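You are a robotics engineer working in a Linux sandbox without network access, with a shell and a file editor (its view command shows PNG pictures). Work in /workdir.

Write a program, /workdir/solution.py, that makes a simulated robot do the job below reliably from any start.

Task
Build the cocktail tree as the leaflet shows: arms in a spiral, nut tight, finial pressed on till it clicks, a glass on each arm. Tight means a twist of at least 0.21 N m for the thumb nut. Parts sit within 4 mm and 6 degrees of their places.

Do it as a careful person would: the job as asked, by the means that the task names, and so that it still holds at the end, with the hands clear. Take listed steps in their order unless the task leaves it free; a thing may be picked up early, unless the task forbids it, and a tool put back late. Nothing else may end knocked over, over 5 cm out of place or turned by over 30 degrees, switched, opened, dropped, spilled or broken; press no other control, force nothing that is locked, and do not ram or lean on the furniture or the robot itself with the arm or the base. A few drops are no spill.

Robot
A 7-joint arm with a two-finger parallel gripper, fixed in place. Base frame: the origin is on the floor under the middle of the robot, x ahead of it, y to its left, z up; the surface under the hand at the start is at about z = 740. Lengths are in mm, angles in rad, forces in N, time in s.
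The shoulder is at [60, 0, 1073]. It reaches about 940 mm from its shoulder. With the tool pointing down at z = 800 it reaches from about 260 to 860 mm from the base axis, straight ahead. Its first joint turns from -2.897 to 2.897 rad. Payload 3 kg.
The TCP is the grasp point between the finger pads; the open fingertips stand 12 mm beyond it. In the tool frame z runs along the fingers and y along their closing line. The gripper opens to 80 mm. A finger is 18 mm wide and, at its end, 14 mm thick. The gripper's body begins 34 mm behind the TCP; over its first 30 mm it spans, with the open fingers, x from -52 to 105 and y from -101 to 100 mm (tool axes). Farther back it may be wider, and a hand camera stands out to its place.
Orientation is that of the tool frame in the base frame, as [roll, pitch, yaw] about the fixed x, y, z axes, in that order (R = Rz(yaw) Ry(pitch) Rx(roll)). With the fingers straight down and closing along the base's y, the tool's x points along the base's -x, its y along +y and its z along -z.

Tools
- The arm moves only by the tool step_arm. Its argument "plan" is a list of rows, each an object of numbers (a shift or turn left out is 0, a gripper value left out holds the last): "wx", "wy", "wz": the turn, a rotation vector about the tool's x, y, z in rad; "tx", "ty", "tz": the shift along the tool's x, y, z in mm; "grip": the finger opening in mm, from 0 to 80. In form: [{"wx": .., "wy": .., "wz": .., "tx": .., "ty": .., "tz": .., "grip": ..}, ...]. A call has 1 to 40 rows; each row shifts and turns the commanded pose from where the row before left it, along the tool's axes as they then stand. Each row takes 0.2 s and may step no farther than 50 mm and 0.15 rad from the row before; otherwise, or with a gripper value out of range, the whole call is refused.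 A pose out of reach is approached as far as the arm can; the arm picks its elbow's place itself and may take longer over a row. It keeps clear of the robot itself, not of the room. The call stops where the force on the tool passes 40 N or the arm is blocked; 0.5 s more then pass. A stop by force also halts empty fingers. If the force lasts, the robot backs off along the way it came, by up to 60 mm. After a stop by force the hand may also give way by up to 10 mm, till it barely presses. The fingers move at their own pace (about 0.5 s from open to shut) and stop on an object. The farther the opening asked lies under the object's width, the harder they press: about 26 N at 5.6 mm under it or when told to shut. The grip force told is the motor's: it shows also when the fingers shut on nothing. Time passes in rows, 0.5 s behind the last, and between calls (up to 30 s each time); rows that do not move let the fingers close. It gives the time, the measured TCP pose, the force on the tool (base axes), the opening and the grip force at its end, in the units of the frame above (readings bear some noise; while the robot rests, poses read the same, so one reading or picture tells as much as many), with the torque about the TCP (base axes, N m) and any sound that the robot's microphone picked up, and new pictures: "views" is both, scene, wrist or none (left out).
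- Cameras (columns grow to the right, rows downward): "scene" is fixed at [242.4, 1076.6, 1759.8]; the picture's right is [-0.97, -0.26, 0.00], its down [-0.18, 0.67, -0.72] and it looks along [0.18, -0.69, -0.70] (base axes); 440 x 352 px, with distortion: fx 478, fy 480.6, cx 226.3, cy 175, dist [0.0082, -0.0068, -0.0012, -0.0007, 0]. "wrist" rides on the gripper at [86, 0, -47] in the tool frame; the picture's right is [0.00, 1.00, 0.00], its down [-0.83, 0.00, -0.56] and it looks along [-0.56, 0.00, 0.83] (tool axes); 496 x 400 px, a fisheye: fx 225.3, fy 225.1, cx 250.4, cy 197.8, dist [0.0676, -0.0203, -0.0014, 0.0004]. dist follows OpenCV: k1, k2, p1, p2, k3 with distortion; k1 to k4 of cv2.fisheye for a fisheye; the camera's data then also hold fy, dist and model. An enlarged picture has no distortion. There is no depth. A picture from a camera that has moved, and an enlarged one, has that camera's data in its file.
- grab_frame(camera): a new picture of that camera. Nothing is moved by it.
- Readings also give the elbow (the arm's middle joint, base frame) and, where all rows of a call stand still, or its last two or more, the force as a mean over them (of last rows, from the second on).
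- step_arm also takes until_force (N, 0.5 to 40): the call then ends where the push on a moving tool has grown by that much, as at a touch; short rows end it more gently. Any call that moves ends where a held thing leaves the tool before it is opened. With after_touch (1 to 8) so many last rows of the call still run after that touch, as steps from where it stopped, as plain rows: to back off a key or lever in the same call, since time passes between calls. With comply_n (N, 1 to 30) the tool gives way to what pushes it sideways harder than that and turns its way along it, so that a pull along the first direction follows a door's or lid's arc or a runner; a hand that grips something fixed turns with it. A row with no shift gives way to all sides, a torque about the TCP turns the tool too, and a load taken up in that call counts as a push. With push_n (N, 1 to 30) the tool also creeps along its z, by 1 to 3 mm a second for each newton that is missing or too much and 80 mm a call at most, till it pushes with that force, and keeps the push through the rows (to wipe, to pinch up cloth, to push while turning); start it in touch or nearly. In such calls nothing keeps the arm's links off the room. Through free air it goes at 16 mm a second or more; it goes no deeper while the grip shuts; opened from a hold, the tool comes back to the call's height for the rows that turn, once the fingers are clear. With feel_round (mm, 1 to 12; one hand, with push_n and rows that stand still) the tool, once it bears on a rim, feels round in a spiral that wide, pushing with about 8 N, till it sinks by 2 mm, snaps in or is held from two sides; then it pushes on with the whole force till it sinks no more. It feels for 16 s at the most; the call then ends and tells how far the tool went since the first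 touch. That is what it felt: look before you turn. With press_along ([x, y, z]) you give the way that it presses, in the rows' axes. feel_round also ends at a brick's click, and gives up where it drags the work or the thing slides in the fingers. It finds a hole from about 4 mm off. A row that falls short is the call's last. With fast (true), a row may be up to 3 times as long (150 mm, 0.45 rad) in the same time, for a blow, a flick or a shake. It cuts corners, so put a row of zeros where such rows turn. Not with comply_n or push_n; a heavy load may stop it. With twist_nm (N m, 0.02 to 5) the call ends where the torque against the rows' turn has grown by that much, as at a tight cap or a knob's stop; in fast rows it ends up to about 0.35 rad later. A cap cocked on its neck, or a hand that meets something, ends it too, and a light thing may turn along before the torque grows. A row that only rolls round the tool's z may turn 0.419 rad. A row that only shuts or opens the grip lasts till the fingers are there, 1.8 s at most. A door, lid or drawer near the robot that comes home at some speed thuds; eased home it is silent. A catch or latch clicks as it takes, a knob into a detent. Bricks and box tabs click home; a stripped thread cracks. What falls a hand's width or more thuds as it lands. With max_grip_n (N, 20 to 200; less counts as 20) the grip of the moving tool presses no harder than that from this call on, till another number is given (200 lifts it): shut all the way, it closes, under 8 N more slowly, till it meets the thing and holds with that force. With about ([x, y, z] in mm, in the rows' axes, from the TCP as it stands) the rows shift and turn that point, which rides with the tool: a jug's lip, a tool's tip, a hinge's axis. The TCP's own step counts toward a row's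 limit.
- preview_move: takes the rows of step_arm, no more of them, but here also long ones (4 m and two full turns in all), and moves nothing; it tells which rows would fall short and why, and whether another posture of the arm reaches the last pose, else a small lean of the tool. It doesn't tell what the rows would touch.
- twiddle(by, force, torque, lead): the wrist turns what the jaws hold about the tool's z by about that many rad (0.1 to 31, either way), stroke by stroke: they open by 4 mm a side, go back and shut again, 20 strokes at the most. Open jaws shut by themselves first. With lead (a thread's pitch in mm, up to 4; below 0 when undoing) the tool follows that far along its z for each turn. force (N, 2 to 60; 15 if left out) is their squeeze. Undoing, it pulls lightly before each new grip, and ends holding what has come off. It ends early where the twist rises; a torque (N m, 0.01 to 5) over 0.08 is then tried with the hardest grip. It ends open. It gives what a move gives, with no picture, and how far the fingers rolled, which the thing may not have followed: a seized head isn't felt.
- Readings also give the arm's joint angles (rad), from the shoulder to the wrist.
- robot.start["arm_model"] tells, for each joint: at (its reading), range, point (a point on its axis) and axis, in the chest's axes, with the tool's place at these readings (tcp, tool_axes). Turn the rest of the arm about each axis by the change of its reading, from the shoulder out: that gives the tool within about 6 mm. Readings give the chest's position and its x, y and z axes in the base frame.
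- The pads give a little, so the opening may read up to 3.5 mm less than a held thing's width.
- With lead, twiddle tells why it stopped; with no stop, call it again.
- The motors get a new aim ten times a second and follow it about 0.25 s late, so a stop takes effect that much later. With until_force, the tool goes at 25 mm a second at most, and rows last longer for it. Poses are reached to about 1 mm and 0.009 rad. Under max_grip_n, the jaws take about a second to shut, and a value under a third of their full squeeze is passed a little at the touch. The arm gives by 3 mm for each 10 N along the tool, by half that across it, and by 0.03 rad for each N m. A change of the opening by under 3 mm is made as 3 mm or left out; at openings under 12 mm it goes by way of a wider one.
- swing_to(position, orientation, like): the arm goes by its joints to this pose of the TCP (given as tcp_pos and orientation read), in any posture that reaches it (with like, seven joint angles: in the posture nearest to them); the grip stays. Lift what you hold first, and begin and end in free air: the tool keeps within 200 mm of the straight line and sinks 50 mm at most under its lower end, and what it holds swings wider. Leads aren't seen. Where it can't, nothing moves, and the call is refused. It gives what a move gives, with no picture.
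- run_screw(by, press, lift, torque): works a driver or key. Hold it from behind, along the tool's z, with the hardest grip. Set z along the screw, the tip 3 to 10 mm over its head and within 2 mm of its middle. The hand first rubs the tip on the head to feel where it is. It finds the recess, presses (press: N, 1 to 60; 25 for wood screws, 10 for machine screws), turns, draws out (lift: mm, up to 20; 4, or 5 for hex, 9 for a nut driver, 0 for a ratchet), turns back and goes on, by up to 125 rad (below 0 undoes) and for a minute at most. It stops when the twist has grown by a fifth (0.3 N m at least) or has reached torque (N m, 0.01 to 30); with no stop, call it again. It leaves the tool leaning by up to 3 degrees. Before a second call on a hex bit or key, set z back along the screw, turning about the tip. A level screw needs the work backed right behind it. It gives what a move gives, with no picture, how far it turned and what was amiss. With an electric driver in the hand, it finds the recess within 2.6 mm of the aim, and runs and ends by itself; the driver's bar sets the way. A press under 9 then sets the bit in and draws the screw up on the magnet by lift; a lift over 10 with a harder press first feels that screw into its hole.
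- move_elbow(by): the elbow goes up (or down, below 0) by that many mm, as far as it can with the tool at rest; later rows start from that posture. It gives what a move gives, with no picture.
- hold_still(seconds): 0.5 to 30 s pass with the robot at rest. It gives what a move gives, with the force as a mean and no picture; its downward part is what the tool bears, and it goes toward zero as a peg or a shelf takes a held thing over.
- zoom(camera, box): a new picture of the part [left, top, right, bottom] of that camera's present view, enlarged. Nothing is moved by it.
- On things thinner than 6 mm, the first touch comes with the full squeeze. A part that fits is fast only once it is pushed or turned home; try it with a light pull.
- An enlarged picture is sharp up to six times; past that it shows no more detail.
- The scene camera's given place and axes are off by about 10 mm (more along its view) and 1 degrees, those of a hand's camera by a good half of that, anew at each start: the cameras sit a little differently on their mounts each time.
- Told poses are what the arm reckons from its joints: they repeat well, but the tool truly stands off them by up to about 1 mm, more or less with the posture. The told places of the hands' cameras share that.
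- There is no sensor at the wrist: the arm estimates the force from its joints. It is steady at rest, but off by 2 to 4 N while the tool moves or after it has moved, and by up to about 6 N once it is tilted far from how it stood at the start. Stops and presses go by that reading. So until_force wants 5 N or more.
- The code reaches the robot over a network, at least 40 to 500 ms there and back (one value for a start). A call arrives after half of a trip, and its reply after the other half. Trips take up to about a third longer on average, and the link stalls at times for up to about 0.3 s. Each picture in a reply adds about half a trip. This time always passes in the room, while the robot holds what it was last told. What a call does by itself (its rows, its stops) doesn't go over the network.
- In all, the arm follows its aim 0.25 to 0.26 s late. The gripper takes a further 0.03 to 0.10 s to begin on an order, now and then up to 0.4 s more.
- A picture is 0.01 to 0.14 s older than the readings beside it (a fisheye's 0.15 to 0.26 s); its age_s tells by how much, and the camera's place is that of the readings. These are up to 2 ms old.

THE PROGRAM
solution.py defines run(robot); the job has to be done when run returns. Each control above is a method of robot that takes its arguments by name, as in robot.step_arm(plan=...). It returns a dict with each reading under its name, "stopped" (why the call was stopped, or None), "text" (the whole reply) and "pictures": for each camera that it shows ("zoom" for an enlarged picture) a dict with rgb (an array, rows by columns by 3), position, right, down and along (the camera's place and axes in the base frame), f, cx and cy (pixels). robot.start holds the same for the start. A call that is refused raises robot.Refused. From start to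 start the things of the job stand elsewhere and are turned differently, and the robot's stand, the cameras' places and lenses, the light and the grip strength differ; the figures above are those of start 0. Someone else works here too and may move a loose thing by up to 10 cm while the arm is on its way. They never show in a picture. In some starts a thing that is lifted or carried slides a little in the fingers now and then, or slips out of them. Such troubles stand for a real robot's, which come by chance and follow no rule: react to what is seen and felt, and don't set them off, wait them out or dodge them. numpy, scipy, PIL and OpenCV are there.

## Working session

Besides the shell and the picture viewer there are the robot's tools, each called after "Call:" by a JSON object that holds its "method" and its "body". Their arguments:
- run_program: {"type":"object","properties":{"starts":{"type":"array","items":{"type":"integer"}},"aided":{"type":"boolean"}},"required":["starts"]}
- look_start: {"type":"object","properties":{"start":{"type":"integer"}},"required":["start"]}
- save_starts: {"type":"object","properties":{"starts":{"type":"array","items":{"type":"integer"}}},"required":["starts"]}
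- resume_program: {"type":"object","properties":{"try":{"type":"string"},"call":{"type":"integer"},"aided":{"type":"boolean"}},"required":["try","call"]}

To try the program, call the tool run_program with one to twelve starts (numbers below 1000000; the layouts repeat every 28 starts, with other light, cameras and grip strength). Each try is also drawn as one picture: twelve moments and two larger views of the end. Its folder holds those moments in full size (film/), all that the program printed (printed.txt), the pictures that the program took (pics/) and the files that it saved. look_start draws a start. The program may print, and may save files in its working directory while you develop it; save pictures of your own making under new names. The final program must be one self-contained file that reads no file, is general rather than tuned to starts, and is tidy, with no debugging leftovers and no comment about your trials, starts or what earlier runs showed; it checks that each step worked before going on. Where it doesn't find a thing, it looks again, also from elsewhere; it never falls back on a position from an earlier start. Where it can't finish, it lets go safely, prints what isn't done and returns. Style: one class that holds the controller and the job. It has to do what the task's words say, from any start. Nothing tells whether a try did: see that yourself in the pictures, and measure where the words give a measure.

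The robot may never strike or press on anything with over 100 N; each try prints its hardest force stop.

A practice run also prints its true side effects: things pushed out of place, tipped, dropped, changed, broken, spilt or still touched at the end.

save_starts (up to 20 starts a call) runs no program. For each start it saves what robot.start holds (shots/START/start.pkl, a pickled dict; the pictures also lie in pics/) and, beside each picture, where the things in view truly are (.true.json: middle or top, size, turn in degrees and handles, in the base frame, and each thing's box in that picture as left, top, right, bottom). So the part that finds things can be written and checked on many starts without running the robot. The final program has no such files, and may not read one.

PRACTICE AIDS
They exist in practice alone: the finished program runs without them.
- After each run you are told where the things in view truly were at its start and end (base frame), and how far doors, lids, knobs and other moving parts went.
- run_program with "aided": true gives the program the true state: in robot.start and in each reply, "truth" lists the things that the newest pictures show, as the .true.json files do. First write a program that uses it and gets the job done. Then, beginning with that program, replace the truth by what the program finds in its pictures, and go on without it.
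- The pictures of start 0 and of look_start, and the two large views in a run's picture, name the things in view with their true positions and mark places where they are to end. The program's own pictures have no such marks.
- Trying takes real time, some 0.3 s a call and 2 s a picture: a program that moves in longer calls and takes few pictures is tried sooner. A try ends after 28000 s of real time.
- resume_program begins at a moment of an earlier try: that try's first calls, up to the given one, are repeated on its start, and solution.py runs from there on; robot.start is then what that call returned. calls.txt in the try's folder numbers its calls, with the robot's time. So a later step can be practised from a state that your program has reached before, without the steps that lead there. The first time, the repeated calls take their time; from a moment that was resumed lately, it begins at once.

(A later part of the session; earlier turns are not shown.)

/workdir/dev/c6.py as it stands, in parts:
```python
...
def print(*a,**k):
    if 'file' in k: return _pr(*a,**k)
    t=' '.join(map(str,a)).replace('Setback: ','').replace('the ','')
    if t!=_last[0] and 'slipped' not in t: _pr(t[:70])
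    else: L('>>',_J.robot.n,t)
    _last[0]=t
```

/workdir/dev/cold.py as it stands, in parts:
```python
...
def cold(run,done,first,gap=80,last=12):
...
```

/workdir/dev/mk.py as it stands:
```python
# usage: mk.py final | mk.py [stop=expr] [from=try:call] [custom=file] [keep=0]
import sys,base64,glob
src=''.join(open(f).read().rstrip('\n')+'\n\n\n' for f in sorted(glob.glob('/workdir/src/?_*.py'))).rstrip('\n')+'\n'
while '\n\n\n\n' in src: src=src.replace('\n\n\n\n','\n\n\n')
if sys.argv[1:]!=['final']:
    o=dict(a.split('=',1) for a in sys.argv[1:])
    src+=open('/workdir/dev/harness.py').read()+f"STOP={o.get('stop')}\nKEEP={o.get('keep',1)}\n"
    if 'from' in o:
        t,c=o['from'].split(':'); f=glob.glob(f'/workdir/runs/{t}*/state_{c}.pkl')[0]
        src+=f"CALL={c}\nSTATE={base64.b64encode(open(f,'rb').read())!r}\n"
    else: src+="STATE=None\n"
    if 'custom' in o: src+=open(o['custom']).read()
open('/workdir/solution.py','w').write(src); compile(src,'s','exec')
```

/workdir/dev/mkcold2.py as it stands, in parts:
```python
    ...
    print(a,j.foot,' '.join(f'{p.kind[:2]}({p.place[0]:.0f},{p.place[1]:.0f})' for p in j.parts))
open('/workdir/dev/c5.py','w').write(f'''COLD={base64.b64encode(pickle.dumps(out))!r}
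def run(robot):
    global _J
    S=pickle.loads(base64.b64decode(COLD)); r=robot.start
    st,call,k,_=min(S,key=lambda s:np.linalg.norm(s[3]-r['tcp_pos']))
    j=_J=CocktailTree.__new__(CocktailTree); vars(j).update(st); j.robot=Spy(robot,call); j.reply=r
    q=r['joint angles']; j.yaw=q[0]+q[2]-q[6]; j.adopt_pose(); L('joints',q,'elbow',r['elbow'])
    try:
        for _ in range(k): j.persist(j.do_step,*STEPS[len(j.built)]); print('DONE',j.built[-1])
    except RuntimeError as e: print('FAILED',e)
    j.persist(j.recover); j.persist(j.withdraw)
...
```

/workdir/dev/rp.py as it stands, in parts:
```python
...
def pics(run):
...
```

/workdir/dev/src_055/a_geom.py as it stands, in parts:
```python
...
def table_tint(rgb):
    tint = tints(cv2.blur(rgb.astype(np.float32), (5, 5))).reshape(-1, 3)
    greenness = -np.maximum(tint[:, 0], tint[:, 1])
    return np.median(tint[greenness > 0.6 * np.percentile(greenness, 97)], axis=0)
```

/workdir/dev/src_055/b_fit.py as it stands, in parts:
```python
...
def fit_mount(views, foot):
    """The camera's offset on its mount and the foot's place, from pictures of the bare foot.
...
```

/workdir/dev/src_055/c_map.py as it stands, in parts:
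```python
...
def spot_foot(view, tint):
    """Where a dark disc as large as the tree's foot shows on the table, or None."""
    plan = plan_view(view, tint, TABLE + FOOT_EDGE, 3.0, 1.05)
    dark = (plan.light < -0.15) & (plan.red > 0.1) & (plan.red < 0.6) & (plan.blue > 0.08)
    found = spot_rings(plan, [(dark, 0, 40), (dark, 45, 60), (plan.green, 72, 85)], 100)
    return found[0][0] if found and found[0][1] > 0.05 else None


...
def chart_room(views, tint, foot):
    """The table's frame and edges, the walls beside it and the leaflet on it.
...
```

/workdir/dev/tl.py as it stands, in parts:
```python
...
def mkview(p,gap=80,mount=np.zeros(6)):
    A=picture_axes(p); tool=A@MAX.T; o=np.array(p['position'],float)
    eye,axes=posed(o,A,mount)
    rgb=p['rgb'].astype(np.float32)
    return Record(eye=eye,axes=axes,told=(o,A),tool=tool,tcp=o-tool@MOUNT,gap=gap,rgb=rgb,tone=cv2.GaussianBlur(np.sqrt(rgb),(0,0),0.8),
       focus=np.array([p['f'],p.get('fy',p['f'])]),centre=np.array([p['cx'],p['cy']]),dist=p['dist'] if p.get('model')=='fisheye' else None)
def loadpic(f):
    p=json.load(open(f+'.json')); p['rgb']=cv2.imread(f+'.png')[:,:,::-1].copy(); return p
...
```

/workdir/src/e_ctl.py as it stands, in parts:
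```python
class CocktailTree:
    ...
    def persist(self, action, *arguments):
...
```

```bash
cd /workdir && python3 - <<'EOF'
exec(open('/workdir/dev/cold.py').read())
run='055_start2853'; P=pics(run)
print([(n,f.split('/')[-1]) for n,f in sorted(P.items())][:14])
lens=loadpic(f'/workdir/runs/{run}/pics/000_wrist'); tint=table_tint(lens['rgb'])
Z=[f for n,f in sorted(P.items()) if f.endswith('zoom')]; W=[(n,f) for n,f in sorted(P.items()) if f.endswith('wrist') and 13<n<=21]
mount,foot,ok=fit_mount([mkview(loadpic(f)) for f in Z[:5]],spot_foot(mkview(lens),tint))
room=chart_room([mkview(loadpic(f),80,mount) for n,f in W],tint,foot)
pickle.dump((mount,foot,room),open(f'/workdir/runs/{run}/cold.pkl','wb')); print(foot,ok,len(W))
EOF
python3 dev/mkcold2.py 055_start2853:21:0:-120 && python3 - <<'EOF'
s=open('/workdir/dev/c5.py').read()
a=s.index("        for _ in range(k): j.persist"); b=s.index("    except RuntimeError as e: print('FAILED'")
s=s[:a]+"        j.persist(j.make_room); print('ROOM MADE'); j.persist(j.take,'finial'); print('TAKEN'); j.persist(j.put_down)\n"+s[b:]
open('/workdir/dev/c5.py','w').write(s)
import os; print(os.system('python3 dev/mk.py keep=0 custom=dev/c5.py'))
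EOF
```

```text
[(3, '003_zoom'), (5, '006_zoom'), (7, '008_zoom'), (9, '011_zoom'), (11, '013_zoom'), (13, '016_zoom'), (15, '018_wrist'), (17, '021_wrist'), (19, '024_wrist'), (21, '027_wrist'), (23, '030_wrist'), (28, '037_wrist'), (30, '040_wrist'), (35, '046_wrist')]
[426.26 342.2  740.  ] 5 4
055_start2853:21:0:-120 [426.26 342.2  740.  ] ar(239,542) ar(247,386) ar(364,519) ar(362,690) ar(97,649) ar(278,824) gl(636,32) gl(473,124) gl(386,156) gl(708,98) gl(734,-74) sp(317,207) sp(537,173) fi(307,113) sp(599,-121) sp(491,-87) gl(510,6) sp(639,171) nu(365,77)
0
```

Call:
{"method": "resume_program", "body": {"try": "055_start2853", "call": 21}}

```text
start 2853: the program ran to its end; ended at 162 s after 42 calls; force stops 0; side effects: none; picture: runs/059_start2853/film.png
truly, at the start (base frame, mm): tree arm middle [100.0, 696.0, 746.0], turned 87.0 degrees; banded shooter glass middle [638.0, 31.0, 768.0], turned -96.0 degrees; tree spacer middle [602.0, -122.0, 747.0], turned 131.0 degrees; tree arm middle [273.0, 343.0, 746.0], turned -61.0 degrees; banded shooter glass middle [510.0, 4.0, 768.0], turned -3.0 degrees; tree spacer middle [642.0, 171.0, 747.0], turned 36.0 degrees; tree arm middle [199.0, 511.0, 746.0], turned -142.0 degrees; banded shooter glass middle [735.0, -76.0, 768.0], turned -22.0 degrees; tree spacer middle [319.0, 208.0, 747.0], turned -63.0 degrees; tree arm middle [280.0, 772.0, 746.0], turned -85.0 degrees; banded shooter glass middle [476.0, 124.0, 768.0], turned -79.0 degrees; tree spacer middle [539.0, 173.0, 747.0], turned 77.0 degrees; tree arm middle [406.0, 706.0, 746.0], turned 21.0 degrees; banded shooter glass middle [387.0, 156.0, 768.0], turned 126.0 degrees; tree spacer middle [492.0, -88.0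, 747.0], turned 110.0 degrees; tree arm middle [388.0, 566.0, 746.0], turned 63.0 degrees
truly, at the end (base frame, mm): tree arm middle [100.0, 696.0, 746.0], turned 87.0 degrees; banded shooter glass middle [638.0, 31.0, 768.0], turned -96.0 degrees; tree spacer middle [602.0, -122.0, 747.0], turned 131.0 degrees; tree arm middle [273.0, 343.0, 746.0], turned -61.0 degrees; banded shooter glass middle [510.0, 4.0, 768.0], turned -3.0 degrees; tree spacer middle [642.0, 171.0, 747.0], turned 36.0 degrees; tree arm middle [199.0, 511.0, 746.0], turned -142.0 degrees; banded shooter glass middle [735.0, -76.0, 768.0], turned -22.0 degrees; tree spacer middle [319.0, 208.0, 747.0], turned -63.0 degrees; tree arm middle [280.0, 772.0, 746.0], turned -85.0 degrees; banded shooter glass middle [476.0, 124.0, 768.0], turned -79.0 degrees; tree spacer middle [539.0, 173.0, 747.0], turned 77.0 degrees; tree arm middle [406.0, 706.0, 746.0], turned 21.0 degrees; banded shooter glass middle [387.0, 156.0, 768.0], turned 126.0 degrees; tree spacer middle [492.0, -88.0, 747.0], turned 110.0 degrees; tree arm middle [388.0, 566.0, 746.0], turned 63.0 degrees
24 Setback: the arm was stopped on its way.
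34 ROOM MADE
56 TAKEN
```

```bash
cd /workdir && cut -c1-250 runs/059_start2853/log.txt
```

```text
joints [0.41, 0.368, -0.517, 1.655, 0.426, 1.368, 0.822] elbow [242.2, 34.9, 1341.9]
== 21 make_room () 48:37
22 t60 travel<head_for<reach_for p[307.3, 114.0, 914.4] F[0.3, 0.5, 0.0] Mz0.13 g53.9 e-21 q[-0.2 -0.3 -0.3]  
24 t66 travel<head_for<reach_for p[300.9, 173.0, 838.6] F[-1.4, 0.9, -0.9] Mz0.06 g53.9 e20 q[ 0.4 -0.7  2.1]  ["out of reach, approached as far as the arm can: row 18 (row 18: the arm would meet the robot's body; short by 6.0 mm and 0.087 rad)"]
>> 24 Setback: the arm was stopped on its way.
25 t68 rise<recover<_p p[299.7, 173.0, 919.5] F[-1.8, 0.2, -2.3] Mz0.09 g53.9 e-40 q[-0.2 -0.6  1.9]  
26 t70 travel<unwind<recover p[400.3, 245.2, 1050.1] F[-0.7, -0.3, -0.8] Mz-0.11 g53.9 e-51 q[-0.4 -0.2  1.5]  
27 t71 unwind<recover<_p p[401.1, 245.1, 1050.0] F[0.3, 0.0, 0.4] Mz-0.04 g53.9 e3 q[0.  0.  1.4]  
29 t86 travel<head_for<reach_for p[264.4, 98.3, 915.4] F[-1.2, -0.4, -0.4] Mz0.02 g59.8 e-47 q[-0.3 -0.1  0.2]  
31 t90 travel<head_for<reach_for p[263.8, 99.0, 820.7] F[-0.6, -0.6, 0.1] Mz0.01 g59.8 e-17 q[-0.3 -0.   0.1]  
   fit 32 ball locate_part share 0.96 at [310.92 114.14 756.14] d[-0.57 -1.98  0.24] w[-0.  0. -0.]
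   fit 32 finial locate_on_side share 0.82 at [310.94 114.13 756.11] d[ 0.21 -0.02  0.05] w[-3.1 -0.6  0. ]
   fit 32 finial locate_on_side share 0.97 at [310.96 114.18 756.11] d[ 0.22 -0.03  0.02] w[-3.9 -1.6  0. ]
   fit 32 finial locate_on_side share 0.98 at [310.93 114.14 756.14] d[ 0.23 -0.01  0.07] w[10.6 -1.5 -0. ]
33 t94 travel<head_for<reach_for p[310.5, 113.9, 821.6] F[-0.9, 0.2, -0.9] Mz0.12 g59.8 e-13 q[-0.3 -0.4 -0.4]  
   fit 34 ball locate_part share 0.97 at [310.27 113.47 755.99] d[-0.66 -0.67  0.09] w[-0.  0.  0.]
   fit 34 finial locate_on_side share 0.97 at [310.27 113.49 756.01] d[ 0.11 -0.    0.02] w[-3.6 -1.7  0. ]
>> 34 ROOM MADE
== 34 take ('finial',) 49:38
35 t105 travel<head_for<reach_for p[309.7, 113.5, 915.5] F[-0.4, 0.5, -2.1] Mz-0.03 g59.8 e-57 q[-0.3 -0.4 -0.5]  
37 t108 travel<head_for<reach_for p[309.7, 113.2, 821.6] F[-1.3, -0.9, 1.5] Mz0.13 g59.8 e-15 q[-0.4 -0.5 -0.4]  
   fit 38 ball locate_part share 0.97 at [310.61 113.65 756.03] d[0.33 0.17 0.13] w[-0.  0.  0.]
   fit 38 finial locate_on_side share 0.98 at [310.61 113.67 756.05] d[ 0.15 -0.    0.02] w[-3.5 -1.8  0. ]
   fit 38 finial locate_on_side share 0.98 at [310.61 113.66 756.02] d[ 0.11 -0.01  0.03] w[-17.9  -1.2   0. ]
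39 t110 close_in<grab<shift p[309.9, 113.7, 801.5] F[-1.6, -0.4, 0.2] Mz0.08 g59.8 e-3 q[-0.4 -0.5 -0.4]  
40 t113 close_in<grab<shift p[311.0, 113.6, 759.8] F[-0.3, 1.6, 0.4] Mz0.05 g59.8 e19 q[-0.4 -0.5 -0.4]  
41 t114 close_in<grab<shift p[310.4, 113.5, 755.6] F[-0.5, 0.9, 0.3] Mz0.12 g59.8 e21 q[-0.4 -0.5 -0.4]  
42 t115 set_grip<pinch<grab p[310.4, 113.5, 755.9] F[-0.1, 1.0, -0.5] Mz0.02 g30.4 e22 q[-0.4 -0.5 -0.4]  
43 t121 travel<put_down<shift p[204.1, 639.0, 797.5] F[-0.9, 0.2, 0.6] Mz-0.04 g30.4 e-8 q[ 0.1 -0.3 -1.9]  
44 t124 lower_to<put_down<shift p[204.4, 639.2, 756.1] F[-1.2, -0.3, 1.6] Mz0.01 g30.4 e-9 q[ 0.1 -0.3 -1.8]  
45 t125 set_grip<release<put_down p[204.4, 638.8, 755.5] F[-1.2, -0.9, -0.5] Mz0.01 g59.5 e-8 q[ 0.1 -0.3 -1.8]  
46 t126 rise<put_down<shift p[204.6, 638.4, 825.0] F[-0.1, 0.4, -0.5] Mz-0.04 g59.5 e-12 q[ 0.1 -0.3 -1.9]  
47 t132 travel<head_for<reach_for p[203.5, 639.6, 915.6] F[-1.3, -0.8, -0.2] Mz-0.04 g53.5 e-6 q[-0.3  0.6  0.6]  
49 t136 travel<head_for<reach_for p[156.0, 623.7, 821.1] F[-1.2, 0.8, -0.3] Mz-0.09 g53.5 e66 q[-0.4  0.4  0.9]  
   fit 50 ball locate_part share 0.84 at [205.01 637.04 755.75] d[ 1.11  0.47 -0.15] w[-0.  0.  0.]
   fit 50 finial locate_on_side share 0.84 at [204.93 637.03 755.79] d[-0.13  0.    0.04] w[0. 0. 0.]
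   fit 50 finial locate_on_side share 0.89 at [204.93 637.04 755.81] d[-0.06 -0.01 -0.1 ] w[ 2.5 -1.7 -0. ]
51 t139 travel<head_for<reach_for p[205.8, 637.5, 822.4] F[-1.0, -0.4, 0.7] Mz0.12 g53.5 e-7 q[-0.2  0.6  0.6]  
   fit 52 ball locate_part share 0.80 at [204.   636.21 755.92] d[-0.93 -0.82  0.02] w[-0.  0. -0.]
   fit 52 finial locate_on_side share 0.94 at [203.91 636.18 755.99] d[ 0.11  0.01 -0.06] w[2.4 0.6 0. ]
   fit 52 finial locate_on_side share 0.94 at [203.91 636.19 755.99] d[ 0.11 -0.02 -0.06] w[-11.9   0.8  -0. ]
53 t141 close_in<grab<take p[205.5, 636.3, 802.2] F[1.0, 0.4, 0.5] Mz0.03 g53.5 e-8 q[-0.2  0.6  0.6]  
54 t143 close_in<grab<take p[204.5, 636.2, 760.7] F[-0.2, 0.4, 0.1] Mz-0.08 g53.5 e-11 q[-0.2  0.7  0.6]  
55 t144 close_in<grab<take p[203.9, 636.6, 756.5] F[-0.7, 0.9, 0.0] Mz0.13 g53.5 e-11 q[-0.2  0.7  0.6]  
56 t146 set_grip<pinch<grab p[203.9, 636.6, 756.5] F[-0.7, 0.9, -0.1] Mz0.13 g30.4 e-11 q[-0.2  0.7  0.6]  
>> 56 TAKEN
== 56 put_down () 50:21
57 t151 travel<put_down<_p p[203.1, 639.1, 801.8] F[-2.0, 1.0, -1.9] Mz0.21 g30.4 e62 q[-0.2 -0.3 -0.7]  
58 t153 lower_to<put_down<_p p[203.6, 639.0, 757.3] F[-1.7, 0.7, -0.5] Mz0.21 g30.4 e61 q[-0.2 -0.3 -0.7]  
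59 t154 set_grip<release<put_down p[203.6, 638.9, 757.2] F[-1.7, 0.7, -0.3] Mz0.21 g54.2 e61 q[-0.2 -0.3 -0.7]  
60 t156 rise<put_down<_p p[202.9, 638.6, 827.4] F[-0.6, 0.3, -2.1] Mz0.11 g54.2 e62 q[-0.2 -0.3 -0.7]  
== 60 recover () 50:30
61 t157 rise<recover<_p p[203.4, 638.8, 919.9] F[-0.6, -0.3, -1.8] Mz0.2 g54.2 e57 q[-0.2 -0.3 -0.8]  
== 62 withdraw () 50:32
63 t162 travel<withdraw<_p p[338.3, 259.2, 1059.4] F[-0.4, -0.4, 1.5] Mz-0.02 g80.1 e-71 q[-0.4 -0.2  0.2]  
```

View /workdir/runs/059_start2853/film.png

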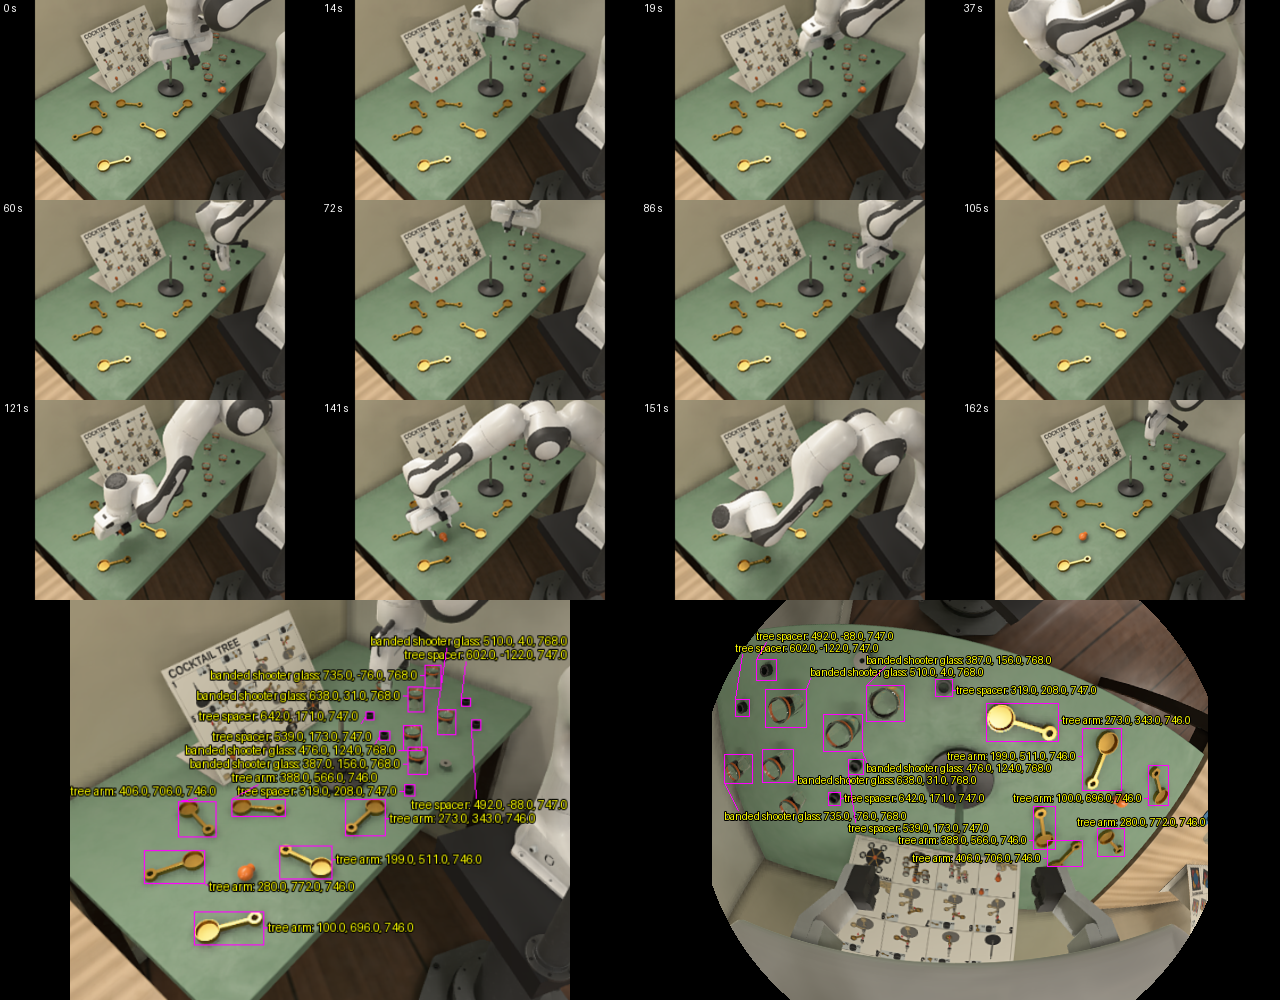

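```bash
cd /workdir && sed -n 40,200p dev/psim.py | cut -c1-200 | tail -32; nproc; python3 dev/mk.py final && python3 dev/lint.py; cp solution.py dev/final_f.py
```

```text
    def adopt_pose(s): pass
    def measure(s,p): p.exact=True; s.target=p
    def set_grip(s,o): s.g=o if o else GRIPS[s.target.kind].width
    def make_room(s):
        L=s.loose; s.loose=lambda k:L(k) if k=='arm' else []
        s.reach_for=lambda p,R=s.reach_for:R(p)
        try: CocktailTree.make_room(s)
        finally: del s.loose
    def put_down(s): s.ev.append('put_'+s.held.kind[:2]); CocktailTree.put_down(s)
    def do_step(s,kind,tier):
        i=len(s.built)
        if kind!='arm':
            p=s.loose(kind)[0]; s.parts=[q for q in s.parts if q is not p]; s.built.append((kind,tier)); return
        if i in s.moves: s.scatter(s.choose(kind),s.moves.pop(i))
        s.take(kind); s.held=None; s.built.append((kind,tier)); s.follow([(s.foot+270*UP,bearing(s.foot-SHOULDER),0.)])
def one(a):
    s=Sim(*a); out=io.StringIO(); why=''; t=time.time()
    with contextlib.redirect_stdout(out):
        try:
            s.persist(s.make_room)
            for st in STEPS[:11]: s.persist(s.do_step,*st)
        except RuntimeError as e: why=f'FAIL at {len(s.built)}: {e}'
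    return a,why,s.ev,s.gaps,time.time()-t
if __name__=='__main__':
    from multiprocessing import Pool
    ATTEMPTS=6
    a,b=map(int,sys.argv[2].split(':'))
    with Pool(2) as p: R=p.map(one,[(n,k) for n in LAY for k in range(a,b)],1)
    G=np.array([g for r in R for g in r[3]]).reshape(-1,2)
    print(len(R),'cases; fails',sum(bool(r[1]) for r in R),'drags',len(G),'bumps(<0)',(G[:,0]<0).sum(),'(<-10)',(G[:,0]<-10).sum(),'hand<0',(G[:,1]<0).sum(),'puts',sum(e.startswith('put') for r in R f
    for r in R:
        if r[1] or len(r[2])>11: print(r[0][0][-4:],r[0][1],r[1][:60],' '.join(r[2][:9]),len(r[2]))
2
unused top ['run']
unused methods ['__init__', 'fit_arm', 'fit_spacer', 'fit_nut', 'fit_finial', 'fit_glass']
unused attrs set()
unused fields []
unused local fit_spacer {'_seat'}
undefined self set()
1865 lines
```

```bash
cd /workdir && time (OMP_NUM_THREADS=1 timeout 270 python3 dev/psim.py src 0:2; OMP_NUM_THREADS=1 timeout 270 python3 dev/psim.py dev/src_055 0:2)
```

```text
68 cases; fails 1 drags 68 bumps(<0) 0 (<-10) 0 hand<0 0 puts 16 time 7.3
2830 1 FAIL at 10: no arm is in sight ~ar ~ar ~ar ~ar drag90(67,27) 5
68 cases; fails 1 drags 68 bumps(<0) 0 (<-10) 0 hand<0 0 puts 16 time 6.6
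2830 1 FAIL at 10: no arm is in sight ~ar ~ar ~ar ~ar drag90(67,27) 5
real	8m0.325s
user	14m58.571s
sys	0m29.132s
```

```bash
cd /workdir && cmp solution.py dev/final_f.py && echo "clean build f in place" && grep -c "dev harness" solution.py; ls runs | tail -4
```

```text
clean build f in place
0
056_start2853
057_start2853
058_start2853
059_start2853
```

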